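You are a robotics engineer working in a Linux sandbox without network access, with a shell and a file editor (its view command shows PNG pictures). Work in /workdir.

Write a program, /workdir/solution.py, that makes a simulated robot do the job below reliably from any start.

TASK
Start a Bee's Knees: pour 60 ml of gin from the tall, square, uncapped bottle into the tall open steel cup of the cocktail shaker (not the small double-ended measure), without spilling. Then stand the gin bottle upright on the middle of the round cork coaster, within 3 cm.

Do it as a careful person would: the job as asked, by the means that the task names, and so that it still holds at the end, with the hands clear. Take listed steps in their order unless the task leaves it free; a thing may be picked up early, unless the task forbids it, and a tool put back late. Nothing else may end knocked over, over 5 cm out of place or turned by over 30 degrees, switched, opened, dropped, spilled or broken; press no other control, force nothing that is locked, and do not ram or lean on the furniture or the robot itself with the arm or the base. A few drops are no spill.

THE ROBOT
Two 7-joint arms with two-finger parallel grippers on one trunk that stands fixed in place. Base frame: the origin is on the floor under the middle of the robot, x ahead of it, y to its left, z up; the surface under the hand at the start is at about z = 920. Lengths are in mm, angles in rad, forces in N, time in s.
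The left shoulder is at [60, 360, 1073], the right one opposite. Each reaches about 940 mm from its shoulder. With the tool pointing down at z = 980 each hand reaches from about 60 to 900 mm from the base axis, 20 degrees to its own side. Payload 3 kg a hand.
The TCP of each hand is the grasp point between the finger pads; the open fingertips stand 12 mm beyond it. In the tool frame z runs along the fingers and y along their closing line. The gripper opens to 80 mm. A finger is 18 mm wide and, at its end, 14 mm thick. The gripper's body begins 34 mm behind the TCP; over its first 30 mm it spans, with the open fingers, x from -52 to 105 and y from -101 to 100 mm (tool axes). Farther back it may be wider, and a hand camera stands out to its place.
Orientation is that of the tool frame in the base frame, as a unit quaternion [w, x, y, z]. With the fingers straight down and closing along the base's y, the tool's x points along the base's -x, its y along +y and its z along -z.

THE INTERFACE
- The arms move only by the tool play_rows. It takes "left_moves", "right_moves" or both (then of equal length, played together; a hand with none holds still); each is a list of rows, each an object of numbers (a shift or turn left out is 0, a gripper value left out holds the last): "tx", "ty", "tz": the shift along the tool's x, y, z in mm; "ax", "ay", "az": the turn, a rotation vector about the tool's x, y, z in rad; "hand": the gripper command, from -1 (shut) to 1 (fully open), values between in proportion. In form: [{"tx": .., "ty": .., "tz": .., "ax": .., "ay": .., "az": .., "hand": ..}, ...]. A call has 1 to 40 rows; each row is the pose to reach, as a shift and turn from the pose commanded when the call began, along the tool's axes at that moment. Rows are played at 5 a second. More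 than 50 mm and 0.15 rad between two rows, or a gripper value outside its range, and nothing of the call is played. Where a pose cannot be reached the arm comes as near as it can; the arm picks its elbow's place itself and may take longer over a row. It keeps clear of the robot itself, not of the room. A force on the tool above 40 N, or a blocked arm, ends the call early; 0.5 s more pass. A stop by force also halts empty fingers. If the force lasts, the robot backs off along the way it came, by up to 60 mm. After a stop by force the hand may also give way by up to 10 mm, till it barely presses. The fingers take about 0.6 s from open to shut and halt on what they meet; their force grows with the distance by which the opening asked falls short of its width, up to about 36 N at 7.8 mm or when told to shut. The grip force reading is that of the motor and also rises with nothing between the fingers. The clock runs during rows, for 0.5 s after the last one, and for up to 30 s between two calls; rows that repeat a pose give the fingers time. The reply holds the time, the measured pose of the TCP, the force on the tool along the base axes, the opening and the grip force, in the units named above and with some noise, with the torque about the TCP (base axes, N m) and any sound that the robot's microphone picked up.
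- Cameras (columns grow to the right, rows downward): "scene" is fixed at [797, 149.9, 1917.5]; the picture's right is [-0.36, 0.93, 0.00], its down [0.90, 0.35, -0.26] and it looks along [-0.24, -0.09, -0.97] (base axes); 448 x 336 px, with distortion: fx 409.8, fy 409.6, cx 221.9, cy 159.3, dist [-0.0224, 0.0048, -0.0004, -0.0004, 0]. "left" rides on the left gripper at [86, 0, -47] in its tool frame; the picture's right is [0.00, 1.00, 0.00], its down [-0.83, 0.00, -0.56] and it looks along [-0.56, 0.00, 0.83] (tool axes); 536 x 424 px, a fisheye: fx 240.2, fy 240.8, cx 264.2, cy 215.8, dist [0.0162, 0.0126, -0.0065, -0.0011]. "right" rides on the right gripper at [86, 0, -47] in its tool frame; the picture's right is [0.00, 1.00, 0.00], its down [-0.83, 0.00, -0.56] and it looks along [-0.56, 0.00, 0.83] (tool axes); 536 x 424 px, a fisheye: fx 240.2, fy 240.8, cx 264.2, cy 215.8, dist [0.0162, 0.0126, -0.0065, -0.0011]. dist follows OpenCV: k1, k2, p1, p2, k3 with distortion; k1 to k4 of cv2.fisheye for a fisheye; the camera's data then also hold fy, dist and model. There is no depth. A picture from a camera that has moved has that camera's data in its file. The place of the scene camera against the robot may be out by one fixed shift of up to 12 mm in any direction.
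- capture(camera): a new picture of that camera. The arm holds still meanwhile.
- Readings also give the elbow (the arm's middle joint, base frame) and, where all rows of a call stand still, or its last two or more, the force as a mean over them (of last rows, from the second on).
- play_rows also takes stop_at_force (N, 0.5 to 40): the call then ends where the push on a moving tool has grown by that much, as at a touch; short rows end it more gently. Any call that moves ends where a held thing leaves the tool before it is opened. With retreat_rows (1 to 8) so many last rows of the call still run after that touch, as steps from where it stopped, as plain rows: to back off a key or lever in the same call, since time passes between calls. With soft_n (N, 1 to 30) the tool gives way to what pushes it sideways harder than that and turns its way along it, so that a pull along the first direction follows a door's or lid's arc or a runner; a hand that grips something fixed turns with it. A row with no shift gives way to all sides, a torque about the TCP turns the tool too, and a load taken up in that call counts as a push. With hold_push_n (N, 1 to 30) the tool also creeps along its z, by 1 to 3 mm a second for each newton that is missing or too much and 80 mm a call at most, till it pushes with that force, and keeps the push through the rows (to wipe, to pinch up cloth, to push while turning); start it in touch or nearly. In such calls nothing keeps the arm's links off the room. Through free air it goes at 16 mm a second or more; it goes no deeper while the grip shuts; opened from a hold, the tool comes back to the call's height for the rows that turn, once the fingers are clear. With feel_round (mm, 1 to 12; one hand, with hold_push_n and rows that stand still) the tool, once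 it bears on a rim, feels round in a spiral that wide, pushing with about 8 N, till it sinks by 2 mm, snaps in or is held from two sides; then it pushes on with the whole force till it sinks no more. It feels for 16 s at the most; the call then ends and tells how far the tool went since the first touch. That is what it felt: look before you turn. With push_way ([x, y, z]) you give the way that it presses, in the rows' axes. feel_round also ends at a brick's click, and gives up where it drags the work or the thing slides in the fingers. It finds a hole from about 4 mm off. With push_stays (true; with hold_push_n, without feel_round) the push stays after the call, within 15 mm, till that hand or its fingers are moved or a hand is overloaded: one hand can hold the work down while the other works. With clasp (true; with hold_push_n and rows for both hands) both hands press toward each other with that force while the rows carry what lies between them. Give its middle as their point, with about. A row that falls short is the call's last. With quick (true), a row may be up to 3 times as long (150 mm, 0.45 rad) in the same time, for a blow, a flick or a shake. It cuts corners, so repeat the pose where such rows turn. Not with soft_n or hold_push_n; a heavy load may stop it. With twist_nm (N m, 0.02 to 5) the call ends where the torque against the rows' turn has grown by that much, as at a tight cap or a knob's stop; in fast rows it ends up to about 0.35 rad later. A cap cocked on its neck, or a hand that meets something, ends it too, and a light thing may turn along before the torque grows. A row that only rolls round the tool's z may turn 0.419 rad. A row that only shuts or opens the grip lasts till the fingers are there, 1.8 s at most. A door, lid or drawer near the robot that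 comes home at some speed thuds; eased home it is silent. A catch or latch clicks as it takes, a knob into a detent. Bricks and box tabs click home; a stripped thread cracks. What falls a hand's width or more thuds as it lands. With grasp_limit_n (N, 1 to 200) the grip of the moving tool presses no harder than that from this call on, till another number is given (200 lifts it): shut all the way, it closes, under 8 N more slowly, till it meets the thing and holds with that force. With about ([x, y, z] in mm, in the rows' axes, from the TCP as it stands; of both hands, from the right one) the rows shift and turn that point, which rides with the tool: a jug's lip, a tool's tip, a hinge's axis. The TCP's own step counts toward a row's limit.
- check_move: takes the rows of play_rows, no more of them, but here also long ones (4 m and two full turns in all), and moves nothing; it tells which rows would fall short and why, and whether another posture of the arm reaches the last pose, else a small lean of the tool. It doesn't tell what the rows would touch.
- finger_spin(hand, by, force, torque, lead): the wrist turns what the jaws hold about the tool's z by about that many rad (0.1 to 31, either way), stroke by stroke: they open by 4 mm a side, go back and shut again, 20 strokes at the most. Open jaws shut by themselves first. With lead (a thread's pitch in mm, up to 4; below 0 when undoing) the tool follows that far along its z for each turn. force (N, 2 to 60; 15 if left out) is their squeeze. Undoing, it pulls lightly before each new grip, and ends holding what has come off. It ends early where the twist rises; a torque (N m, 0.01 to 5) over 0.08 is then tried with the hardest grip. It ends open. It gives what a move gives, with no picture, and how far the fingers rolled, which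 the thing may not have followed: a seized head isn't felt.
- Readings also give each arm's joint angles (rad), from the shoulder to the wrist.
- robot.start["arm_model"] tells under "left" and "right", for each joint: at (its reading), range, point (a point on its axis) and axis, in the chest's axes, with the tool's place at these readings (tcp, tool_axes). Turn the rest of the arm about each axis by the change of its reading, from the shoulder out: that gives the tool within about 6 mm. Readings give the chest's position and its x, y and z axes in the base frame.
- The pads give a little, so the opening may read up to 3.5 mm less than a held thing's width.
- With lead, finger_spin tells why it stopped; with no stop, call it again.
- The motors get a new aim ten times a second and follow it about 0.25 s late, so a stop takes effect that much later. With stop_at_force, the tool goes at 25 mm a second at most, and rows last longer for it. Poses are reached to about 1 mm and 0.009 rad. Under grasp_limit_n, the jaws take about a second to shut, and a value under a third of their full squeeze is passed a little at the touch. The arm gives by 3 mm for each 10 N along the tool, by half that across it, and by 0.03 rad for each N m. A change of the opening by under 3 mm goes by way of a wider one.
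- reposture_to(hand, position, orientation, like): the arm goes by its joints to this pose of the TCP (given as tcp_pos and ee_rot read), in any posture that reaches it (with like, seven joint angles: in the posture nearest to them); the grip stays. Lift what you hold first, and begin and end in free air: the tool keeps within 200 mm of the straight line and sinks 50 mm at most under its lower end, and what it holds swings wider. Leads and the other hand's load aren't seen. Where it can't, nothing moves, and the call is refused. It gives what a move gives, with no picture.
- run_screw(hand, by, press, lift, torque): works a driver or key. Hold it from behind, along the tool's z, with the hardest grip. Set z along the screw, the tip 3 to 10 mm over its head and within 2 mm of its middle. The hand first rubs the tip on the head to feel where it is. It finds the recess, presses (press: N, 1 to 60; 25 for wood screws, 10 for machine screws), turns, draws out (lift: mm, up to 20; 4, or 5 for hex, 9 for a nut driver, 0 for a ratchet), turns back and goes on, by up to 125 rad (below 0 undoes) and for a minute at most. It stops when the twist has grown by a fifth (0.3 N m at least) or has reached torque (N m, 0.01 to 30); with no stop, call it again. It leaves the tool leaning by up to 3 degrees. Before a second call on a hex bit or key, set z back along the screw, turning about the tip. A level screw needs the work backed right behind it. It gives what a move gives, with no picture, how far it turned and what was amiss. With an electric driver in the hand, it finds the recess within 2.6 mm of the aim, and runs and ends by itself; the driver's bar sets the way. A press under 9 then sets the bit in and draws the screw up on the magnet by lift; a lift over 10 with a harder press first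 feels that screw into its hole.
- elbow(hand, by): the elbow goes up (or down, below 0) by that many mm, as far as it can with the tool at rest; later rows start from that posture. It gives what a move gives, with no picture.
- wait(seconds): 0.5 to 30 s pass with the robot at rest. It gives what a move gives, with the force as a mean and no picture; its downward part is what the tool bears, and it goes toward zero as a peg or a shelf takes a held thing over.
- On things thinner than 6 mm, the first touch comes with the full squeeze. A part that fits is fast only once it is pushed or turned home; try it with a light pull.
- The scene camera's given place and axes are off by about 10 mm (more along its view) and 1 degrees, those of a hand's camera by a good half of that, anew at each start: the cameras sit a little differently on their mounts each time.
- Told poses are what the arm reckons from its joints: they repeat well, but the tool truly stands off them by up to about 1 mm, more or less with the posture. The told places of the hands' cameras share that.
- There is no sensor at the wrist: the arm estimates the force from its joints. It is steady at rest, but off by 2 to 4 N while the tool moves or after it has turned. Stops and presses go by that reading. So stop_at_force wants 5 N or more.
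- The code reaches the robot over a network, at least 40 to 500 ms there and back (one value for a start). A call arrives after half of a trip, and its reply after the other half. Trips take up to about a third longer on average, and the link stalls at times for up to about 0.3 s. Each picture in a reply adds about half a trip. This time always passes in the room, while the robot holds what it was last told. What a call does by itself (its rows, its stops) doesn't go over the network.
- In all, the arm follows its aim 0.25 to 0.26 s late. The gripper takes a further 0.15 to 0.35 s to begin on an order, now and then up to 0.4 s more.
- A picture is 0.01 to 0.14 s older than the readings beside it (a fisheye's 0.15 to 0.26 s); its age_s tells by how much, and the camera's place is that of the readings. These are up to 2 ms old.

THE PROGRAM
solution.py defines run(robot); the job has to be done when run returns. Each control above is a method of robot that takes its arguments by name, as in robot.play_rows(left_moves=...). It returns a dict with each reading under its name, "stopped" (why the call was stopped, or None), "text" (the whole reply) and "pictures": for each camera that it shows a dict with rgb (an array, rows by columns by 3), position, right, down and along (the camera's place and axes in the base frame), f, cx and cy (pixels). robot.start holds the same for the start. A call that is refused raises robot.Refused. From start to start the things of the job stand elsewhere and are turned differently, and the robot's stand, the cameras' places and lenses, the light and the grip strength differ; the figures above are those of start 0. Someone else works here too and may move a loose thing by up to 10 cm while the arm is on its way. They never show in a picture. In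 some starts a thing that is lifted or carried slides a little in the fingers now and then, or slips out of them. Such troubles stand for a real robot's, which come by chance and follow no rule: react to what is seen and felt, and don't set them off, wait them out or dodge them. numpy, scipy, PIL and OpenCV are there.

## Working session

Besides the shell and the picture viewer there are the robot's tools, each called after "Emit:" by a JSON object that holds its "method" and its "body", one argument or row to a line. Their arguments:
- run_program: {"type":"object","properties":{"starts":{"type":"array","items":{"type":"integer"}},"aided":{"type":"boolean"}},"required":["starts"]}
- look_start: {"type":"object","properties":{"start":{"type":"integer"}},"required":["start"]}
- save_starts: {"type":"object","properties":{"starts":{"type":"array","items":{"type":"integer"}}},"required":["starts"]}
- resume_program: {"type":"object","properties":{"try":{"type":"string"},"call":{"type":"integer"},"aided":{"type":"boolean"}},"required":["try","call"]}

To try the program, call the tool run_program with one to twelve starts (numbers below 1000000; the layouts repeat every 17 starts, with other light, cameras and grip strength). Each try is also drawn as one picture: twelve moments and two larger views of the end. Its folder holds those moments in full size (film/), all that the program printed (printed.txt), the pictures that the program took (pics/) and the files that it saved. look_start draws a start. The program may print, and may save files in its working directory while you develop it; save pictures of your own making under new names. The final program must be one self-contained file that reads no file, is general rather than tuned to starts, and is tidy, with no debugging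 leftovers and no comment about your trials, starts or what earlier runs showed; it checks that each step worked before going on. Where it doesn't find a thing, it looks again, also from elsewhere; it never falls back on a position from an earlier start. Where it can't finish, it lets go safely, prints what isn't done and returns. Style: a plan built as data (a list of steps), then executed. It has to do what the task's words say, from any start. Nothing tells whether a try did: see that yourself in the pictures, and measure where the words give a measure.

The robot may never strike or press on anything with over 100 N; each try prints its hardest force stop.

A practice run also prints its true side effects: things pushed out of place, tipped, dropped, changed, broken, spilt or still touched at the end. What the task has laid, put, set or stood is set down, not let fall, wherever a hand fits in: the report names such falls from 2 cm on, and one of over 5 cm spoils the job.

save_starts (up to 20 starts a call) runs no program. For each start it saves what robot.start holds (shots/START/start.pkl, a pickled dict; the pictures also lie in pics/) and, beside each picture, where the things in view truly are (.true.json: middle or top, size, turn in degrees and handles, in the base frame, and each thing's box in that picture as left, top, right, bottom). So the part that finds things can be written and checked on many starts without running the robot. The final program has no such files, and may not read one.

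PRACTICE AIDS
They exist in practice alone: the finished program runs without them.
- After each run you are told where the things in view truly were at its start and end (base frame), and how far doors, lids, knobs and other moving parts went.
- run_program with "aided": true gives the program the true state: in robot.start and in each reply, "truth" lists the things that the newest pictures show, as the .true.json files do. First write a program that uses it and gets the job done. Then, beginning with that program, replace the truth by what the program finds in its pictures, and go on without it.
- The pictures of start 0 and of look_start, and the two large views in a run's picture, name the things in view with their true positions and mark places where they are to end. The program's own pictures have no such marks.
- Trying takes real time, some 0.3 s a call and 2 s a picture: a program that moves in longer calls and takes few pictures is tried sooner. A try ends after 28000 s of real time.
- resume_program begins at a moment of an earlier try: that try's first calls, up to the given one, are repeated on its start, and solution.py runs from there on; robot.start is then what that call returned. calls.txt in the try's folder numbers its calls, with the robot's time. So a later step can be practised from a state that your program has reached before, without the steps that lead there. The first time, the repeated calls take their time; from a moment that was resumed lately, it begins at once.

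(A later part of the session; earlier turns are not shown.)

```bash
cd /workdir; wc -l src/*.py; cat src/a_head.py src/d_hand.py
```

```text
   75 src/a_head.py
  373 src/b_arm.py
  263 src/c1_view.py
   42 src/c2_shape.py
  241 src/c3_find.py
   66 src/c4_held.py
  127 src/d_hand.py
  510 src/e_job.py
 1697 total
"""Pour 60 ml of gin into the shaker's cup, then stand the bottle on the coaster.

The hand cameras survey the bar and are calibrated on the way. One hand takes the square
bottle from the side and pours in portions by rolling its wrist. After each portion the
bottle is stood up and the amount is read from the fall of the level in it.
Lengths are in mm, angles in rad, volumes in ml, and places in the base frame.
"""
import itertools
from dataclasses import dataclass
from functools import partial

import cv2
import numpy as np
from scipy import fft, interpolate, ndimage, optimize
from scipy.spatial.transform import Rotation

COUNTER_Z = 920.0
WANTED_ML = 60.0

BOTTLE_HEIGHT = 304.0
BOTTLE_HALF = 38.0
WALL = 3.3              # the glass's thickness
ML_PER_MM = 4.75        # of the level in the bottle
CUP_HEIGHT, CUP_RADIUS = 150.0, 42.5
COASTER_HEIGHT, COASTER_RADIUS = 6.0, 50.0

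GRIP_HEIGHT = 140.0     # of the TCP over the bottle's foot
GRIP_SHORT = 9.0        # of the bottle's axis, so that the gripper's body stays off the glass
STAND_OFF = 65.0        # how far the hand backs away from its grip to be clear
HOVER_LIFT = 230.0      # how far it then rises to be clear of the bottle's top
CARRY_LIFT = 200.0      # of the bottle's foot over the counter
NECK_HEIGHT = 271.0     # where the bottle is taken to be turned
NECK_DIP = np.radians(25.0)
LIP_OVER_RIM = 38.0
POUR_TILT = np.radians(85.0)

UP = np.array([0.0, 0.0, 1.0])


class Trouble(Exception):
    """A step did not work."""


# ---------------------------------------------------------------- geometry

def turn(rotvec):
    return Rotation.from_rotvec(rotvec).as_matrix()


def rotvec_of(matrix):
    return Rotation.from_matrix(matrix).as_rotvec()


def way(heading):
    """The level unit vector(s) of this heading."""
    heading = np.asarray(heading, float)
    return np.stack([np.cos(heading), np.sin(heading), np.zeros_like(heading)], -1)


def level_tool(heading):
    """Tool axes with the fingers level along this heading and the camera on top."""
    along = way(heading)
    up = np.broadcast_to(UP, along.shape)
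    return np.stack([up, np.cross(along, up), along], -1)


def over(xy, height):
    """The point at this height over the counter."""
    return np.array([xy[0], xy[1], COUNTER_Z + height])


def norm(vectors):
    return np.linalg.norm(vectors, axis=-1)


# ---------------------------------------------------------------- moving

ROW_KEYS = ("tx", "ty", "tz", "ax", "ay", "az")


def arc(low, high):
    """Points from low to high that go straight up at first and aside near the top."""
    shares = np.linspace(0, 1, 13)[:, None]
    return low + (high - low) * shares ** [2, 2, 1]


class Link:
    """The robot, with its newest readings."""

    def __init__(self, robot):
        self.robot = robot
        self.readings = dict(robot.start)

    def call(self, control, **arguments):
        try:
            reply = getattr(self.robot, control)(**arguments)
        except self.robot.Refused as refusal:
            raise Trouble(f"{control} was refused: {refusal}") from refusal
        self.readings.update(reply)
        return reply

    def picture(self, camera):
        return self.call("capture", camera=camera)["pictures"][camera]


class Hand:
    """One arm with its gripper."""

    def __init__(self, link, name):
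        self.link, self.name = link, name
        self.loaded = False
        self.model = ArmModel(link.readings["arm_model"][name],
                              np.array(link.readings["chest position"]))

    def reading(self, key):
        return np.array(self.link.readings[f"{self.name}_{key}"])

    @property
    def q(self):
        return self.reading("joint angles")

    @property
    def tcp(self):
        return self.reading("tcp_pos")

    @property
    def tool(self):
        return Rotation.from_quat(np.roll(self.reading("ee_rot"), -1)).as_matrix()

    @property
    def heading(self):
        return np.arctan2(self.tool[1, 2], self.tool[0, 2])

    def balls(self):
        return self.model.balls(self.q[None], self.loaded)

    def row(self, tcp, tool):
        change = np.r_[(tcp - self.tcp) @ self.tool, rotvec_of(self.tool.T @ tool)]
        return dict(zip(ROW_KEYS, change.tolist()))

    def play(self, rows, **options):
        """Plays the rows and tells why they were stopped, if they were."""
        return self.link.call("play_rows", **{f"{self.name}_moves": rows}, **options)["stopped"]

    def slide(self, tcp, tool=None, step=25.0, **options):
        """Moves the tool straight to a pose and tells why it was stopped, if it was."""
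        twist = np.zeros(3) if tool is None else rotvec_of(self.tool.T @ tool)
        count = int(min(39, max(norm(tcp - self.tcp) / step, norm(twist) / (0.004 * step)))) + 1
        return self.play([self.row(self.tcp + share * (tcp - self.tcp),
                                   self.tool @ turn(share * twist))
                          for share in np.arange(1, count + 1) / count], **options)

    def move(self, tcp, tool=None, **options):
        """A slide that has to arrive."""
        self.check_arrival(tcp, self.slide(tcp, tool, **options))

    def move_along(self, tcps, tool, **options):
        self.check_arrival(tcps[-1], self.play([self.row(tcp, tool) for tcp in tcps], **options))

    def check_arrival(self, tcp, stopped):
        if stopped or norm(self.tcp - tcp) > 12:
            raise Trouble(f"the {self.name} hand did not arrive: {stopped or 'out of reach'}")

    def take_posture(self, q, halvings=2):
        """Goes to a posture by the joints, in two halves if the whole way is refused."""
        tcp, tool = self.model.pose(q)
        try:
            reply = self.link.call(
                "reposture_to", hand=self.name, position=tcp.tolist(), like=q.tolist(),
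                orientation=np.roll(Rotation.from_matrix(tool).as_quat(), 1).tolist())
        except Trouble:
            if not halvings:
                raise
            print("REFUSED", self.q, q)  # DEV
            for part in ((self.q + q) / 2, q):
                self.take_posture(part, halvings - 1)
        else:
            self.check_arrival(tcp, reply["stopped"])

    def follow(self, path):
        """Goes along postures, in stretches that are short and nearly straight."""
        here = 0
        while here < len(path) - 1:
            end = here + 1
            while end + 1 < len(path):
                stretch = path[here:end + 2]
                bow = np.abs(stretch - np.linspace(stretch[0], stretch[-1], len(stretch))).max()
                if bow > 0.04 or np.abs(stretch[-1] - stretch[0]).max() > 1.0:
                    break
                end += 1
            self.take_posture(path[end])
            here = end

    def grip(self, command):
        self.play([{"hand": command}] * 3)

    def rest(self, seconds):
        """Waits, and gives the load that the tool bears, in N."""
        self.link.call("wait", seconds=seconds)
        return -self.reading("mean force")[2]
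```

```bash
cd /workdir; cat src/e_job.py | head -420
```

```text
# ---------------------------------------------------------------- measuring out

class Gauge:
    """Counts the poured gin by the bottle's level, and learns the tilt at which it runs."""

    FLOW = 0.44             # ml for each row and each squared degree past that tilt
    LEAST_FLOW = 2.0        # ml a row that are sure to run
    ML_PER_DEGREE = 48.0    # that leave the bottle while that tilt grows by a degree
    MOST_ROWS = 6

    def __init__(self):
        self.full = self.level = self.portion = None
        self.onset = 79.2

    @property
    def poured(self):
        return 0.0 if self.full is None else (self.full - self.level) * ML_PER_MM

    @property
    def done(self):
        return self.poured > WANTED_ML - 2.5

    def likely_levels(self):
        if self.level is None:
            return LEVELS
        return self.level - (16 if self.portion else 3), self.level + 2

    def _past_onset(self, amount, rows):
        flow = amount / (rows - 0.5)
        return (self.poured + amount / 2) / self.ML_PER_DEGREE + np.sqrt(flow / self.FLOW)

    def next_portion(self):
        """The tilt and the rows to stay there; only a small rest is poured all at once."""
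        missing = WANTED_ML - self.poured
        amount = min(missing, 3 + 0.55 * missing)
        rows = int(np.clip(amount / self.LEAST_FLOW + 1, 2, self.MOST_ROWS))
        degrees = self.onset + self._past_onset(amount, rows)
        if degrees > 89:
            raise Trouble("no gin is seen to leave the bottle")
        self.portion = degrees, rows
        return np.radians(degrees), rows

    def note(self, level):
        if self.full is None:
            self.full = level
        elif self.portion:
            degrees, rows = self.portion
            onset = degrees - self._past_onset(max(0, self.level - level) * ML_PER_MM, rows)
            self.onset += min(0.7 * (onset - self.onset), 0.6)
        print("LEVEL", level, (self.full - level) * ML_PER_MM, np.array(self.portion or 0), self.onset)  # DEV
        self.level, self.portion = level, None


# ---------------------------------------------------------------- the job

CAMERAS = ("left", "right", "scene")
PARK = np.array([-0.43, -0.23, -0.21, 1.17, 0.24, 2.18, -1.46])
LOOKS = np.array([[0.06, -0.14, 0.19, 1.33, 0.31, 2.32, 0.67],
                  [0.08, 0.07, 0.25, 1.16, -0.19, 1.98, -1.22],
                  [0.02, 0.37, 0.39, 1.0, -0.35, 1.22, -2.77]])
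WHOLE_COUNTER = (750.0, 0.0, 520.0, COUNTER_Z + BOTTLE_HEIGHT)
FACES = np.arange(4) * np.pi / 2
SPIN_COST, REGRIP_COST = 3.0, 10.0
WELL_CENTRED = 20.0


class Job:
    """The steps of the plan and what they know."""

    def __init__(self, robot):
        self.link = Link(robot)
        self.hands = [Hand(self.link, name) for name in ("left", "right")]
        self.hand = self.hands[0]           # the one that works
        self.mounts, self.bare_spots = {}, None
        self.bar = None
        self.seat = None                    # of the held bottle's foot, in the tool frame
        self.low = False                    # whether the empty hand is down by the bottle
        self.gauge = Gauge()
        self.done = False
        self.random = np.random.default_rng(0)

    # ---- looking

    def view(self, camera):
        balls = []
        for hand in self.hands:
            middles, radii = hand.balls()
            balls += list(zip(middles[0], radii))[FIRST_BOTTLE_BALL * (hand.name == camera):]
        return View(camera, self.link.picture(camera), self.mounts.get(camera, AS_TOLD), balls)

    def glance(self, cameras=CAMERAS):
        self.hand.rest(0.5)
        return [self.view(camera) for camera in cameras]

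    def close_view(self):
        """What the working hand's camera shows, the held bottle included."""
        self.hand.rest(0.7)
        return View(self.hand.name, self.link.picture(self.hand.name), self.mounts[self.hand.name],
                    fingers_in_the_way=False)

    def look_round(self, hand):
        """Views of the counter by an empty hand, from somewhat other places each time."""
        views = []
        for q in LOOKS + self.random.uniform(-0.08, 0.08, LOOKS.shape):
            if self.planner(hand).gap(q[None], False)[0] > 45:
                self.travel(hand, q)
                views += self.glance([hand.name])
        self.travel(hand, PARK)
        return views

    def see_bottle(self, cameras=CAMERAS):
        """Makes sure that the bottle still stands where it stood, and gives the views."""
        views = self.glance(cameras)
        pose, support = climb(partial(bottle_support, views, floor=self.bar.floor, sigma=1.5),
                              self.bar.bottle, (1, 1, 0), 1)
        print("SEE", len(views), pose - self.bar.bottle, round(support, 2))  # DEV
        if support > 0.1 and norm(pose - self.bar.bottle) < 7:
            return views
        if cameras is CAMERAS:
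            raise Trouble("the bottle is no longer where it stood")
        return self.see_bottle()

    def has_moved(self, kind):
        """Looks whether a thing has left its place, and notes the new one if so."""
        old, views = self.bar.places[kind], self.glance()
        place, support = kind.search(views, old)
        print("AGAIN", kind.name, place - old, round(support, 2))  # DEV
        if support > kind.least and norm(place - old) < 8:
            return False
        place, support = kind.search(views + self.look_round(self.other(self.hand)), old)
        print("AGAIN2", kind.name, place - old, round(support, 2))  # DEV
        if support < kind.least:
            self.bar.clutter.append(np.add(kind.post(old), [0, 0, 100, 0]))
            raise Trouble(f"the {kind.name} is no longer seen")
        self.bar.places[kind] = place
        return norm(place - old) > 8

    def see_seat(self, views=None):
        """Finds how the bottle sits in the fingers, and tells whether that will do."""
        width = self.hand.reading("width")
        if width < 60:
            raise Trouble("the bottle is not in the fingers")
        seat, support = find_seat(views or [self.close_view()])
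        print("SEAT", seat, round(support, 2), width, self.hand.reading("grip_force"))  # DEV
        if support > 0.12:
            self.seat = seat
        highest = min(GRIP_HEIGHT + 22, 115 + 1.6 * max(self.hand.reading("grip_force"), 20))
        return support > 0.12 and width < 75.6 and -seat[0] < highest

    def see_level(self, views):
        """Notes the gin's level, and tells whether the views showed it."""
        level = find_level(views, self.seat, *self.gauge.likely_levels())
        if level is not None:
            self.gauge.note(level)
        return level is not None

    # ---- choosing

    def other(self, hand):
        return self.hands[hand is self.hands[0]]

    def planner(self, hand):
        if self.bar is None:
            return Planner(hand.model, self.other(hand).balls(), [WHOLE_COUNTER])
        return Planner(hand.model, self.other(hand).balls(), self.bar.clutter, self.bar.places[CUP])

    def legs_ahead(self, planner):
        """The stations that the bottle has yet to visit."""
        pours = [] if self.gauge.done else [planner.pours(self.bar.can_stand)]
        return pours + [planner.stands(self.bar.places[COASTER], COASTER_HEIGHT)]

    def grips(self, headings):
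        """Each hand's best ways to take the bottle at such headings: cost, hand, station."""
        for hand in self.hands:
            planner = self.planner(hand)
            legs = [planner.stands(self.bar.bottle, self.bar.floor, headings),
                    *self.legs_ahead(planner)]
            for part, extra in ((legs, 0), (legs[:-1], REGRIP_COST)):
                stations, cost = planner.chain(part)
                if stations:
                    yield cost + extra, hand, stations[0]

    def next_station(self):
        """Where the held bottle goes next, or None if this grip does not get it there."""
        planner = self.planner(self.hand)
        legs = [Stations.only(self.hand.q), *self.legs_ahead(planner)]
        (whole, cost), (first, first_cost) = planner.chain(legs), planner.chain(legs[:2])
        stations = whole if cost < first_cost + REGRIP_COST else first
        return stations[1] if stations else None

    def resting_station(self):
        """Where to stand the held bottle so that a new grip gets it to the coaster."""
        spots = self.hand.tcp[:2] + lattice(*[np.arange(-300, 301, 75)] * 2)
        spots = [spot for spot in spots[np.argsort(norm(spots - self.hand.tcp[:2]))]
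                 if self.bar.can_stand(spot)]
        own, choices = self.planner(self.hand), []
        for hand in self.hands:
            planner = Planner(hand.model, self.other(hand).model.balls(PARK[None], False),
                              self.bar.clutter, self.bar.places[CUP])
            ends = planner.stands(self.bar.places[COASTER], COASTER_HEIGHT)
            for spot in spots[:14]:
                onward, cost = planner.chain([planner.stands(spot, 0), ends])
                headings = onward[0].heading + FACES if onward else ALL_HEADINGS
                stations, own_cost = own.chain([Stations.only(self.hand.q),
                                                own.stands(spot, 0, headings)])
                if stations:
                    choices.append((own_cost + min(cost, 100), stations[1]))
        if not choices:
            raise Trouble("there is no free place to stand the bottle")
        return min(choices, key=lambda choice: choice[0])[1]

    # ---- handling

    def travel(self, hand, goal):
        """Takes an empty hand to a posture, over anywhere the bottle may have been put."""
        posts = [] if self.bar is None or self.hand.loaded else [
            (*self.bar.bottle[:2], 150.0, COUNTER_Z + BOTTLE_HEIGHT)]
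        path = self.planner(hand).travel(hand.q, goal, posts)
        if path is None and posts:
            print("TIGHT TRAVEL")  # DEV
            path = self.planner(hand).travel(hand.q, goal, bottle_posts(self.bar.bottle))
        if path is None:
            raise Trouble(f"the {hand.name} arm has no free way")
        hand.follow(path)

    def approach(self, station):
        """Brings the open hand down in front of the bottle, looking at it on the way."""
        self.travel(self.hand, station.hover)
        views = self.see_bottle()
        back, tool = self.hand.model.pose(station.back)
        self.low = True
        for tcps in np.array_split(arc(back, self.hand.tcp)[-2::-1], 2):
            self.hand.move_along(tcps, tool, stop_at_force=10)
            views += self.see_bottle([self.hand.name])
        self.bar.bottle = refine_bottle(self.bar.views + views, self.bar.bottle, self.bar.floor)
        print("REFINED", self.bar.bottle)  # DEV

    def grasp(self, heading):
        """Shuts the fingers on the bottle's body and lifts it a little, till it sits well."""
        hand, tool = self.hand, level_tool(heading)
        tcp = over(self.bar.bottle, self.bar.floor + GRIP_HEIGHT) - GRIP_SHORT * way(heading)
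        for _ in range(3):
            hand.move(tcp, tool, step=5, stop_at_force=10)
            hand.grip(-1)
            hand.loaded, self.seat = True, np.array([-GRIP_HEIGHT, 0, GRIP_SHORT])
            hand.move(tcp + 18 * UP, tool, step=4)
            if self.see_seat() and -self.seat[0] < GRIP_HEIGHT + 7:
                return
            self.set_down(self.bar.floor)
        raise Trouble("the bottle does not sit well in the fingers")

    def set_down(self, floor):
        """Lowers the held bottle till the counter bears it, and opens the fingers."""
        hand, touched_at = self.hand, np.inf

        def clearance():
            return hand.tcp[2] + self.seat[0] - COUNTER_Z - floor

        for _ in range(6):
            drop = clearance() - 14 if clearance() > 25 else max(clearance(), 0) + 6
            if hand.slide(hand.tcp - drop * UP, level_tool(hand.heading),
                          step=5 if clearance() > 25 else 2, stop_at_force=6):
                print("TOUCH", clearance())  # DEV
                if clearance() < 3 or touched_at - clearance() < 2:
                    break
                touched_at = clearance()
        self.bar.bottle = np.r_[(hand.tcp + hand.tool @ self.seat)[:2], hand.heading]
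        hand.grip(1)
        hand.loaded = False

    def rise(self, lift):
        """Raises the hand to this much over the height at which it grips."""
        hand = self.hand
        rise = COUNTER_Z + GRIP_HEIGHT + lift - hand.tcp[2]
        if rise > 10:
            hand.move_along(arc(hand.tcp, hand.model.raised(hand.tcp, hand.tool, rise))[1:],
                            hand.tool)

    def carry_over(self, station):
        path = self.planner(self.hand).carry(self.hand.q, station.lifted)
        if path is None:
            raise Trouble("there is no way to carry the bottle")
        self.hand.follow(path)

    def sink(self, tcp, tool):
        self.hand.move_along(arc(tcp, self.hand.tcp)[-2::-1], tool, stop_at_force=10)

    def sink_to_stand(self, station):
        """Brings the bottle down to a little over the place where it is to stand."""
        self.see_seat()
        tcp, tool = self.hand.model.pose(station.at)
        self.sink(tcp + tool @ ([18 - GRIP_HEIGHT, 0, GRIP_SHORT] - self.seat), tool)

    def withdraw(self):
        """Takes the open hand back from the bottle, up and away."""
        hand = self.hand
        if self.low:
            ahead = (self.bar.bottle[:2] - hand.tcp[:2]) @ way(hand.heading)[:2]
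            if ahead < STAND_OFF - 10:
                hand.slide(hand.tcp - (STAND_OFF + 5 - ahead) * way(hand.heading), step=8)
            self.rise(HOVER_LIFT)
            self.low = False
        self.travel(hand, PARK)

    def go_to_cup(self):
        """Brings the bottle beside the cup and gives the station there."""
        for _ in range(3):
            self.rise(CARRY_LIFT)
            station = self.next_station()
            if station is None:
                raise Trouble("this grip does not get the bottle to the cup")
            print("POUR AT", np.degrees(station.heading), station.roll, station.cost, station.at)  # DEV
            self.carry_over(station)
            if not self.has_moved(CUP):
                self.see_seat()
                self.sink(self.pour_tcp(station), level_tool(station.heading))
                return station
        raise Trouble("the shaker's cup does not stay in place")

    def pour_tcp(self, station):
        return pour_place(self.bar.places[CUP], station.heading, station.roll,
                          -self.seat[0], self.seat[2])

    def roll_to(self, station, degrees):
        """Tilts the bottle toward the cup by the wrist alone."""
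        q, reached = self.hand.model.solve(station.at[None], self.pour_tcp(station)[None],
                                           level_tool(station.heading)[None])
        if not reached[0]:
            raise Trouble("the place to pour from is out of reach")
        self.hand.take_posture(q[0] + station.roll * np.radians(degrees)
                               * self.planner(self.hand).wrist_roll())

    def tip(self, station):
        """Pours one portion."""
        tilt, rows = self.gauge.next_portion()
        self.roll_to(station, 76)
        rest = float(station.roll * (tilt - np.arccos(self.hand.tool[2, 0])))
        stopped = self.hand.play([{"az": share * rest}
                                  for share in (0.5, *[1] * rows, 0.4, -0.2, -0.6)])
        if stopped:
            raise Trouble(f"the pour was stopped: {stopped}")

    def let_go(self):
        """Stands a held bottle on free counter and clears the hand."""
        hand = self.hand
        if hand.loaded and hand.reading("width") > 10:
            hand.move(hand.tcp, level_tool(hand.heading))
            foot = (hand.tcp + hand.tool @ self.seat)[:2]
            if norm(foot - self.bar.bottle[:2]) > 10 and not self.bar.can_stand(foot):
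                self.stand_aside()
            self.set_down(0)
        hand.grip(1)
        hand.loaded = False
        self.withdraw()

    def stand_aside(self):
        self.rise(CARRY_LIFT)
        station = self.resting_station()
        self.carry_over(station)
        self.sink_to_stand(station)

    # ---- the steps

    def survey(self):
        for hand in self.hands:
            self.travel(hand, PARK)
        views = [view for hand in self.hands for view in self.look_round(hand)] + self.glance()
        if not self.mounts:
            self.mounts, self.bare_spots = calibrate(views)
            for view in views:
                view.remount(self.mounts[view.camera])
        self.bar = Bar(views, self.bare_spots)
        self.done = self.gauge.done and self.bar.off_coaster < WELL_CENTRED
        print("BAR", self.bar.bottle, *self.bar.places.values(), len(self.bar.clutter))  # DEV

    def spin_bottle(self):
        bar, choices = self.bar, []
        as_it_stands = min([np.inf] + [grip[0] for grip in self.grips(bar.bottle[2] + FACES)])
        if as_it_stands < SPIN_COST:
            return
        for (cost, _, grip), hand in itertools.product(self.grips(ALL_HEADINGS), self.hands):
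            spin = (grip.heading - bar.bottle[2] + np.pi / 4) % (np.pi / 2) - np.pi / 4
            ways = self.planner(hand).spins(bar.bottle, bar.floor, spin)
            if len(ways) and cost + SPIN_COST + ways.cost[0] < as_it_stands:
                choices.append((cost + ways.cost[0], hand, ways[0], spin))
        if not choices:
            return
        _, self.hand, station, spin = min(choices, key=lambda choice: choice[0])
        print("SPIN", self.hand.name, np.degrees([station.heading, spin]), as_it_stands)  # DEV
        self.approach(station)
        hand, tcp = self.hand, over(bar.bottle, bar.floor + NECK_HEIGHT)
        tool = hand.model.pose(station.at)[1]
        hand.move(tcp, tool, step=5, stop_at_force=10)
        hand.grip(-1)
        print("NECK", hand.reading("width"))  # DEV
        if not 22 < hand.reading("width") < 34:
            raise Trouble("the fingers missed the bottle's neck")
        hand.move(tcp + 7 * UP, tool, step=2)
        hand.move(tcp + 7 * UP, turn(spin * UP) @ tool, step=10)
        hand.slide(tcp, step=2, stop_at_force=10)
        self.let_go()
        self.survey()

    def take_bottle(self):
        grips = list(self.grips(self.bar.bottle[2] + FACES))
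        if not grips:
            raise Trouble("no hand can take the bottle as it stands")
        _, self.hand, station = min(grips, key=lambda grip: grip[0])
        print("TAKE", self.hand.name, np.degrees(station.heading), np.array([g[0] for g in grips]))  # DEV
        face = station.heading - self.bar.bottle[2]
        self.approach(station)
        heading = self.bar.bottle[2] + face
        self.hand.move(over(self.bar.bottle, self.bar.floor + GRIP_HEIGHT)
                       - STAND_OFF * way(heading), level_tool(heading), step=5)
        self.grasp(heading)

    def pour(self):
        if self.gauge.done:
            return
        station = self.go_to_cup()
```

```bash
cd /workdir; cat src/e_job.py | tail -n +421; cat dev/wrap.py dev/mk.sh dev/shim.py
```

```text
        for _ in range(14):
            views = []
            for degrees in (30, 15, 0):
                self.roll_to(station, degrees)
                views.append(self.close_view())
            if not self.see_seat(views):
                if not self.bar.can_stand(self.hand.tcp[:2]):
                    raise Trouble("the bottle has slid in the fingers")
                self.set_down(0)
                self.grasp(station.heading)
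                self.roll_to(station, 0)
            elif not self.see_level(views):
                continue
            elif self.gauge.done:
                return
            elif self.cup_is_beside(views[-1]) or not self.has_moved(CUP):
                self.tip(station)
            else:
                station = self.go_to_cup()
        raise Trouble("the amount could not be measured out")

    def cup_is_beside(self, view):
        place, support = CUP_RIM.search([view], self.bar.places[CUP])
        print("RIM", place - self.bar.places[CUP], round(support, 2))  # DEV
        return support > CUP_RIM.least and norm(place - self.bar.places[CUP]) < 8

    def change_grip(self):
        self.rise(CARRY_LIFT)
        if self.next_station() is None:
            self.stand_aside()
            self.let_go()
            self.survey()
            self.take_bottle()

    def stand_on_coaster(self):
        for _ in range(3):
            self.rise(CARRY_LIFT)
            station = self.next_station()
            if station is None:
                raise Trouble("this grip does not get the bottle to the coaster")
            self.carry_over(station)
            if self.has_moved(COASTER):
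                continue
            self.sink_to_stand(station)
            if not self.has_moved(COASTER):
                self.set_down(COASTER_HEIGHT)
                self.withdraw()
                return
        raise Trouble("the coaster does not stay in place")

    def inspect(self):
        views = self.see_bottle()
        place, support = COASTER.search(views, self.bar.places[COASTER])
        print("INSPECT", place - self.bar.bottle[:2], support)  # DEV
        if support < COASTER.least or norm(place - self.bar.bottle[:2]) > WELL_CENTRED:
            raise Trouble("the coaster is not seen under the bottle")


PLAN = [
    ("look over the bar", Job.survey),
    ("turn the bottle if no hand can take it well", Job.spin_bottle),
    ("take the bottle", Job.take_bottle),
    ("pour the gin into the shaker's cup", Job.pour),
    ("change the grip if the coaster needs another", Job.change_grip),
    ("stand the bottle on the coaster", Job.stand_on_coaster),
    ("see that it stands there", Job.inspect),
]
ATTEMPTS = 7


def run(robot):
    job = Job(robot)
    robot.job = job  # DEV
    for _ in range(ATTEMPTS):
        left = list(PLAN)
        try:
            while left and not job.done:
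                left[0][1](job)
                left.pop(0)
            print(f"Done: {job.gauge.poured:.0f} ml poured, and the bottle stands "
                  f"{job.bar.off_coaster:.0f} mm from the coaster's middle.")
            return
        except Trouble as trouble:
            print(f"Could not {left[0][0]}: {trouble}.")
        try:
            job.let_go()
        except Trouble as trouble:
            print(f"Could not clear the hand: {trouble}.")
            break
    print(f"Not done, with {job.gauge.poured:.0f} ml poured:", "; ".join(name for name, _ in left))

_run=run
def run(robot):
    import builtins,traceback
    robot=Rec(robot); notes=open('notes.txt','w'); _p=builtins.print
    def tprint(*a):
        t=next((r['time'] for n,k,r in robot.log[::-1] if 'time' in r),0); x=[]
        b=robot.T.get('gin bottle')
        if b and a[0]=='SEAT': h=robot.job.hand; x=['true',(np.array(b['centre'])-h.tcp)@h.tool-[152,0,0]]
        if b and a[0] in('REFINED','BAR'): p=robot.job.bar.bottle; x=['err',np.r_[p[:2]-b['centre'][:2],(np.degrees(p[2])-b['yaw']+45)%90-45].round(1)]
        _p(len(robot.log)-1,'%.0fs'%t,*[v.round(2) if isinstance(v,(np.ndarray,np.floating)) else v for v in (*a,*x)],file=notes,flush=True)
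        if not a[0].isupper(): _p(len(robot.log)-1,*a)
    globals()['print']=tprint
    try: _run(robot)
    except Exception: _p(traceback.format_exc())
    finally:
        robot.save(); j=robot.job; pickle.dump((j.mounts,j.bare_spots,j.bar and j.bar.clutter),open('cal.pkl','wb'))
#!/bin/sh
cd /workdir; for f in src/*.py; do cat $f; done > solution.py; for f in "$@"; do cat dev/$f >> solution.py; done
import pickle
CL=np.array([(506,-206,45,1038),(435,-305,45,1038),(565,285,26,1037),(703,260,44,993),(690,450,80,1005),(570,-470,70,980),(900,730,35,1120),(705,-795,35,1120),(720,650,45,1070)],float)
LID={808:(703,360,1),368:(547,-260,-1),674:(703,260,1),736:(697,-410,-1),631:(647,-360,-1),787:(653,260,1),407:(653,260,1),515:(703,260,1),837:(897,-310,-1),820:(703,310,1),518:(753,260,1),519:(653,260,1),477:(703,260,1),498:(547,-260,-1),564:(547,-360,-1),888:(797,-360,-1),719:(703,260,1)}
def clutter(s):
    x,y,f=LID[int(s)]; c=CL.copy(); c[:,:2]=(c[:,:2]-[703,260])*f+[x,y]; return c
class Rec:
    def __init__(s,robot):
        s._r=robot; s.start=robot.start; s.Refused=robot.Refused; s.T={}; s.log=[]; s.note('start',{},robot.start)
    def note(s,n,kw,r):
        for t in r.get('truth') or []: s.T[t['name']]=t
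        d={k:v for k,v in r.items() if k!='pictures'}; d['pictures']={c:{k:v for k,v in p.items() if k!='rgb'} for c,p in r.get('pictures',{}).items()}
        s.log.append((n,kw,d))
    def __getattr__(s,n):
        def f(**kw):
            r=getattr(s._r,n)(**kw); s.note(n,kw,r); return r
        return f
    def save(s): pickle.dump(s.log,open('log.pkl','wb'))
np.set_printoptions(linewidth=200,suppress=True,precision=3)
```

```bash
cd /workdir; cat src/c2_shape.py src/c3_find.py src/c4_held.py
```

```text
# ---------------------------------------------------------------- the bottle's shape

# Height, half width and squareness (a superellipse's power) of the bottle's sections.
BOTTLE_SECTIONS = np.array([
    (0, 38, 6), (185, 38, 6), (195, 37.8, 6), (205, 36.9, 5.6), (215, 35.1, 4.7), (225, 32.3, 3.4),
    (235, 27.4, 2.6), (243, 21.3, 2.2), (250, 16.4, 2.05), (256, 14.8, 2), (264, 14.4, 2),
    (304, 14.4, 2)])


def section(heights, angles, inset=0.0):
    """Points of the glass, or this far inside it, from the middle of the bottle's foot."""
    half, power = np.moveaxis(interpolate.pchip_interpolate(
        BOTTLE_SECTIONS[:, 0], BOTTLE_SECTIONS[:, 1:], heights), -1, 0)
    reach = (np.abs(np.cos(angles)) ** power + np.abs(np.sin(angles)) ** power) ** (-1 / power)
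    return way(angles) * ((half - inset) * reach)[..., None] + heights[..., None] * UP


INNER_WALL = section(np.zeros(72), np.radians(np.arange(0, 360, 5)), WALL)
LEVELS = (145.0, 200.0)     # between which the gin's surface is looked for


class Glass:
    """The bottle's outer surface at some heights."""

    def __init__(self, heights):
        heights, angles = np.meshgrid(heights, np.radians(np.arange(0, 360, 3)), indexing="ij")
        self.points = section(heights, angles)
        normals = np.cross(section(heights, angles + 1e-3) - self.points,
                           section(heights + 0.1, angles) - self.points)
        self.normals = normals / norm(normals)[..., None]

    def outline(self, eye, foot, axes):
        """Points, normals and tangents of the outline seen from eye, for a bottle so placed."""
        facing = (((eye - foot) @ axes - self.points) * self.normals).sum(-1)
        ring, spot = np.nonzero(facing * np.roll(facing, 1, 1) < 0)
        share = (facing[ring, spot] / (facing[ring, spot] - facing[ring, spot - 1]))[:, None]
        points, normals = (((1 - share) * values[ring, spot] + share * values[ring, spot - 1])
                           @ axes.T for values in (self.points, self.normals))
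        tangents = np.cross(normals, foot + points - eye)
        return foot + points, normals, tangents / norm(tangents)[:, None]


# ---------------------------------------------------------------- finding things

RING = way(np.radians(np.arange(0, 360, 10)))
RING_TANGENTS = np.cross(UP, RING)
WHOLE_GLASS = Glass(np.r_[np.arange(15, 180, 8.0), np.arange(180, 282, 5.0)])


def level_edges(views, grid):
    """The views' edge fields laid on one level grid and averaged, as complex numbers."""
    total, weights = 0, 1
    for view in views:
        pixels = view.project(grid)
        distance = norm(view.position - grid)
        weight = (cv2.erode(lookup(view.open, pixels), np.ones((5, 5)))
                  * np.clip(((view.position[2] - grid[..., 2]) / distance - 0.3) / 0.4, 0, 1)
                  * np.minimum(1, 2 * view.picture["f"] / distance))
        total = total + weight * (edge_field(blur(lookup(view.tones, pixels), 0.6)) @ [1, 1j])
        weights = weights + weight
    return (total / weights).astype(np.complex64)


def consensus(supports, seen):
    """The mean support of what is in sight, without the views that give the most."""
    spare = len(supports) // 4
    return (np.sort(supports, 0)[:len(supports) - spare].sum(0)
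            / np.maximum(np.sum(seen, 0) - spare, len(supports) / 3))


def ring_support(views, rings):
    """How well the views show each level ring (x, y, radius, height)."""
    x, y, radius, height = rings.T
    points = (np.column_stack([x, y, COUNTER_Z + height])[:, None]
              + radius[:, None, None] * RING)
    return consensus([view.support(points, RING_TANGENTS, 0.8).mean(1) for view in views],
                     [view.sees(points).mean(1) for view in views])


def find_rings(views):
    """Level rings, as rims of round things are: rows of x, y, radius, height and support."""
    step, radii = 2.5, np.arange(14, 95, 2.5)
    x, y = np.meshgrid(*(fft.fftfreq(size, 1 / (size * step))
                         for size in counter_grid(step).shape[:2]), indexing="ij")
    off = np.hypot(x, y) - radii[:, None, None]
    narrow, wide = (np.exp(-0.5 * (off / width) ** 2) for width in (1.5, 7.0))
    kernels = narrow / narrow.sum((1, 2), keepdims=True) - wide / wide.sum((1, 2), keepdims=True) / 2
    kernels = fft.fft2(kernels * np.exp(-2j * np.arctan2(x, y))).astype(np.complex64)
    kernels *= np.minimum(1, radii / 40)[:, None, None] ** 0.3
    candidates = []
    for height in np.arange(6, 215, 7.0):
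        grid = counter_grid(step, height)
        votes = fft.ifft2(kernels * fft.fft2(level_edges(views, grid))).real
        best = votes.max(0)
        for i, j in np.argwhere((best > 0.09) & (best == ndimage.maximum_filter(best, 9))):
            candidates.append((*grid[i, j, :2], radii[votes[:, i, j].argmax()], height))
    rings = np.reshape(candidates, (-1, 4))
    return np.column_stack([rings, ring_support(views, rings)])


@dataclass(frozen=True)
class Kind:
    """A round thing: its level rings, the plainest first, and its side, as (radius, height)."""
    name: str
    least: float            # the support from which on it counts as seen
    rings: tuple
    side: tuple = ()

    def lines(self, eye, places):
        """Points and tangents of the lines that it shows to an eye, at each of these places."""
        feet = np.c_[places, np.full(len(places), COUNTER_Z)][:, None]
        aside = np.cross(feet - eye, UP)
        aside /= norm(aside)[..., None]
        lines = [(feet + radius * RING + height * UP, RING_TANGENTS + 0 * feet)
                 for radius, height in self.rings]
        for ends, sense in itertools.product(zip(self.side, self.side[1:]), (-1, 1)):
            profile = np.linspace(*ends, 20 // (len(self.side) - 1))[1:-1]
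            points = feet + sense * profile[:, :1] * aside + profile[:, 1:] * UP
            lines.append((points, np.gradient(points, axis=1) / 8))
        return [np.concatenate(part, 1) for part in zip(*lines)]

    def support(self, views, places, sigma=0.8):
        lines = [self.lines(view.position, places) for view in views]
        return consensus([view.support(*line, sigma).mean(1) for view, line in zip(views, lines)],
                         [view.sees(line[0]).mean(1) for view, line in zip(views, lines)])

    def fit(self, views, place):
        """The place near this one where the views show it best, and its support."""
        return climb(partial(self.support, views), place, (1, 1), 1)

    def search(self, views, place):
        """Its best fit within the distance by which someone may have moved it."""
        shifts = lattice(*[np.arange(-120, 121, 3.0)] * 2)
        places = place + shifts[norm(shifts) <= 120]
        starts = [place, *places[np.argsort(-self.support(views, places))[:6]]]
        return max((self.fit(views, start) for start in starts), key=lambda fit: fit[1])

    def candidates(self, views, rings):
        """Its fits at the rings that are like its plainest, the best first."""
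        alike = rings[(np.abs(rings[:, 2:4] - self.rings[0]) < [5, 12]).all(1)]
        return sorted((self.fit(views, ring[:2]) for ring in alike), key=lambda fit: -fit[1])

    def post(self, place):
        radius, height = np.max(self.rings, 0)
        return (place[0], place[1], radius + 1, COUNTER_Z + height + 2)


CUP = Kind("shaker's cup", 0.15, ((41.5, 150), (30, 0)), ((42, 150), (30, 0)))
CUP_RIM = Kind("rim of the shaker's cup", 0.2, CUP.rings[:1])
COASTER = Kind("coaster", 0.25, ((50.5, 4),))
BARWARE = (Kind("glass", 0.11, ((44, 112), (44, 94), (35, 2))),
           Kind("coupe", 0.11, ((44, 118), (39, 92), (36, 2))),
           Kind("measure", 0.1, ((25, 118), (22, 0)), ((25, 118), (9, 55), (22, 0))),
           Kind("shaker's lid", 0.12, ((17, 72), (41, 26), (44, 6))))


def bottle_support(views, poses, floor, sigma):
    """How well the views show the outline of a bottle standing at each (x, y, yaw)."""
    total, weights = np.zeros(len(poses)), 40.0
    foot = over(poses[:, :2].mean(0), floor)
    shifts = np.c_[poses[:, :2] - foot[:2], np.zeros(len(poses))][:, None]
    yaws = np.unique(poses[:, 2])
    for view, yaw in itertools.product(views, yaws):
        points, normals, tangents = WHOLE_GLASS.outline(view.position, foot, turn(yaw * UP))
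        rays = points - view.position
        pixel = norm(rays)[:, None] / view.picture["f"]
        weight = view.sees(points) * np.minimum(1, 2 * norm(rays[:, :2]) / norm(rays) / pixel[:, 0])
        points = points + shifts[poses[:, 2] == yaw]
        outside = points + (2 + sigma) * pixel * normals
        total[poses[:, 2] == yaw] += (view.support(points, tangents, sigma)
                                      - 0.6 * view.support(outside, tangents, sigma)) @ weight
        weights += weight.sum() / len(yaws)
    return total / weights


def fit_bottle(views, xy, floor):
    """The pose (x, y, yaw) near xy that fits the views best, and its support."""
    poses = lattice(*(np.arange(-6, 7, 3) + value for value in xy), np.radians(range(0, 90, 15)))
    start = poses[bottle_support(views, poses, floor, 1.5).argmax()]
    return climb(partial(bottle_support, views, floor=floor, sigma=1.0), start, (1.6, 1.6, 0.08), 3)


def surface_support(views, poses, floor, sigma):
    """How well the views show the foot and the gin's surface at each (x, y, yaw, level)."""
    ring = INNER_WALL @ turn(np.outer(poses[:, 2], UP)).transpose(0, 2, 1)
    tangents = (np.roll(ring, -1, 1) - np.roll(ring, 1, 1)) / 8
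    feet = np.c_[poses[:, :2], np.full(len(poses), COUNTER_Z + floor)][:, None]
    total, weights = 0, 20.0
    for view, height in itertools.product(views, (4.5, poses[:, 3, None, None])):
        points = feet + ring + height * UP
        weight = view.sees(points) * np.minimum(1, view.picture["f"] / norm(points - view.position))
        total = total + (weight * view.support(points, tangents, sigma)).sum(1)
        weights += weight.sum(1).mean()
    return total / weights


def refine_bottle(views, pose, floor):
    """The pose again, now with the level lines that show its yaw best."""
    def support(poses):
        return (bottle_support(views, poses[:, :3], floor, 1.0)
                + surface_support(views, poses, floor, 1.0))

    poses = lattice(pose[:1], pose[1:2], pose[2] + np.radians(np.arange(-18, 19, 3)),
                    np.arange(*LEVELS))
    start = poses[surface_support(views, poses, floor, 1.5).argmax()]
    return climb(support, start, (0.8, 0.8, 0.02, 0.6), 2)[0][:3]


def bottle_candidates(views):
    """Places where the views show two upright edges about a bottle's width apart."""
    grid = counter_grid(6.0, area=BOTTLE_AREA)
    total, weights = 0, 1
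    for view in views:
        rays = grid + 100 * UP - view.position
        aside = 44 * np.cross(rays, UP) / norm(rays[..., :2])[..., None]
        weight = np.minimum(1, 2 * view.picture["f"] * norm(rays[..., :2]) / norm(rays) ** 2)
        sides = [np.mean([view.support(grid + side * aside + height * UP, UP, 2.0)
                          for height in range(20, 200, 25)], 0) for side in (-1, 1)]
        total = total + weight * (np.minimum(*sides) + 0.3 * np.maximum(*sides))
        weights = weights + weight * view.sees(grid + 100 * UP)
    score = total / weights
    score -= blur(score, 5)
    peaks = score == ndimage.maximum_filter(score, 7)
    return grid[peaks][np.argsort(-score[peaks])[:8], :2]


def warmth(views, place):
    """How much redder than blue a disc on the counter is, against the pictures' own cast."""
    points = over(place, COASTER_HEIGHT) + np.vstack([radius * RING for radius in (15, 30, 40)])
    red, _, blue = sum(view.sees(points) @ lookup(view.rgb, view.project(points))
                       / view.rgb.mean((0, 1)) for view in views)
    return (red - blue) / (red + blue + 1e-9)


class Bar:
    """What stands on the counter, as a survey's views show it."""

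    def __init__(self, views, bare_spots):
        self.views = views
        rings = find_rings(views)
        self.bottle, support = max((fit_bottle(views, xy, floor) for xy in bottle_candidates(views)
                                    for floor in (0, COASTER_HEIGHT)), key=lambda fit: fit[1])
        if support < 0.16:
            raise Trouble("the gin bottle was not found")
        cups = [place for place, support in CUP.candidates(views, rings)
                if support > CUP.least and norm(place - self.bottle[:2]) > 70]
        coasters = [place for place, support in COASTER.candidates(views, rings)
                    if support > COASTER.least
                    and (warmth(views, place) > 0.12 or norm(place - self.bottle[:2]) < 30)]
        for kind, found in ((CUP, cups), (COASTER, coasters)):
            if not found:
                raise Trouble(f"the {kind.name} was not found")
        self.places = {CUP: cups[0], COASTER: coasters[0]}
        self.bottle = refine_bottle(views, self.bottle, self.floor)
        known = np.array([self.bottle[:2], *self.places.values()])
        posts = [kind.post(place) for kind in BARWARE
                 for place, support in kind.candidates(views, rings) if support > kind.least]
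        posts += [(x, y, radius + 2, COUNTER_Z + height + 5)
                  for x, y, radius, height, support in rings if support > 0.25]
        self.clutter = []
        for post in sorted(map(np.array, posts), key=lambda post: -post[3]):
            if norm(known - post[:2]).min() > 25 + post[2] and not any(
                    norm(post[:2] - kept[:2]) + post[2] < kept[2] + 4 for kept in self.clutter):
                self.clutter.append(post)
        self.ground = cv2.convexHull(np.vstack(
            [bare_spots, *(place + 70 * RING[:, :2] for place in known)]).astype(np.float32))

    @property
    def floor(self):
        """How high over the counter the bottle stands."""
        return COASTER_HEIGHT if self.off_coaster < COASTER_RADIUS else 0.0

    @property
    def off_coaster(self):
        return norm(self.bottle[:2] - self.places[COASTER])

    def can_stand(self, xy):
        """Whether there is free counter for the bottle at this place."""
        posts = np.array(self.clutter + [kind.post(place) for kind, place in self.places.items()])
        return (cv2.pointPolygonTest(self.ground, tuple(map(float, xy)), True) > 55
                and (norm(posts[:, :2] - xy) - posts[:, 2]).min() > 55)


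# ---------------------------------------------------------------- the bottle in the hand

SHOULDER = Glass(np.r_[np.arange(130, 170, 2.0), np.arange(170, 283, 1.0)])
BOTTLE_IN_TOOL = np.array([[0.0, 0, 1], [0, -1, 0], [1, 0, 0]])


def tool_of(view):
    """The TCP and the tool's axes when a hand's camera took this picture."""
    tool = view.told_axes @ CAMERA_AXES_IN_TOOL.T
    return view.picture["position"] - tool @ CAMERA_IN_TOOL, tool


def seat_support(views, seats, sigma):
    """How well the hand's views show the bottle with its foot at each place in the tool frame."""
    total, weights = 0, 30.0 * len(views)
    middle = seats.mean(0)
    for view in views:
        tcp, tool = tool_of(view)
        points, normals, tangents = SHOULDER.outline(view.position, tcp + tool @ middle,
                                                     tool @ BOTTLE_IN_TOOL)
        pixel = norm(points - view.position)[:, None] / view.picture["f"]
        weight = view.sees(points) * view.sees(points + 2 * tool[:, 0])
        points = points + ((seats - middle) @ tool.T)[:, None]
        for share, offset in ((0.7, 0), (0.15, -1.5), (0.15, -3), (-1, (1.5 + 2 * sigma) * pixel)):
            total = total + share * view.support(points + offset * normals, tangents, sigma) @ weight
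        weights += weight.sum()
    return total / weights


def find_seat(views):
    """Where the held bottle's foot is in the tool frame, and how well the views show that."""
    layers = [lattice([-height], (-1, 0, 1), GRIP_SHORT + np.arange(-7, 7.1))
              for height in np.arange(GRIP_HEIGHT - 12, GRIP_HEIGHT + 60)]
    rough = np.concatenate([seat_support(views, layer, 2.5) for layer in layers])
    return climb(partial(seat_support, views, sigma=1.0), np.vstack(layers)[rough.argmax()],
                 (0.4, 0.4, 0.4), 2)


def level_support(views, seat, levels):
    """How well each view shows the gin's far edge at each of these heights over the foot."""
    supports = []
    wall = section(np.zeros(61), np.radians(np.linspace(-55, 55, 61)), WALL)
    for view in views:
        tcp, tool = tool_of(view)
        axes = tool @ BOTTLE_IN_TOOL
        edge = (wall - np.outer(wall @ axes[2] / axes[2, 2], UP)) @ axes.T
        points = tcp + tool @ seat + edge + levels[:, None, None] * axes[:, 2]
        supports.append(view.support(points, 0.3 * np.gradient(edge, axis=0), 1.0).mean(1))
    return np.array(supports)


def find_level(views, seat, low, high):
    """The gin's level between these heights, or None if the views do not show it plainly."""
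    levels = np.arange(low - 5, high + 4, 0.1)
    supports = level_support(views, seat, levels).mean(0)
    bands = ndimage.gaussian_filter1d(supports, 10) * (levels > low - 2) * (levels < high - 2)
    band = bands.argmax()
    rival = bands[np.abs(levels - levels[band]) > 3.5].max(initial=0)
    print("READ", levels[band], bands[band], rival)  # DEV
    if bands[band] < max(0.11, 1.1 * rival):
        return None
    # The meniscus shows as a band, whose upper flank is the steadiest mark.
    flank = ndimage.gaussian_filter1d(supports, 6, order=1)[band:band + 35].argmin()
    return levels[band + flank]
```

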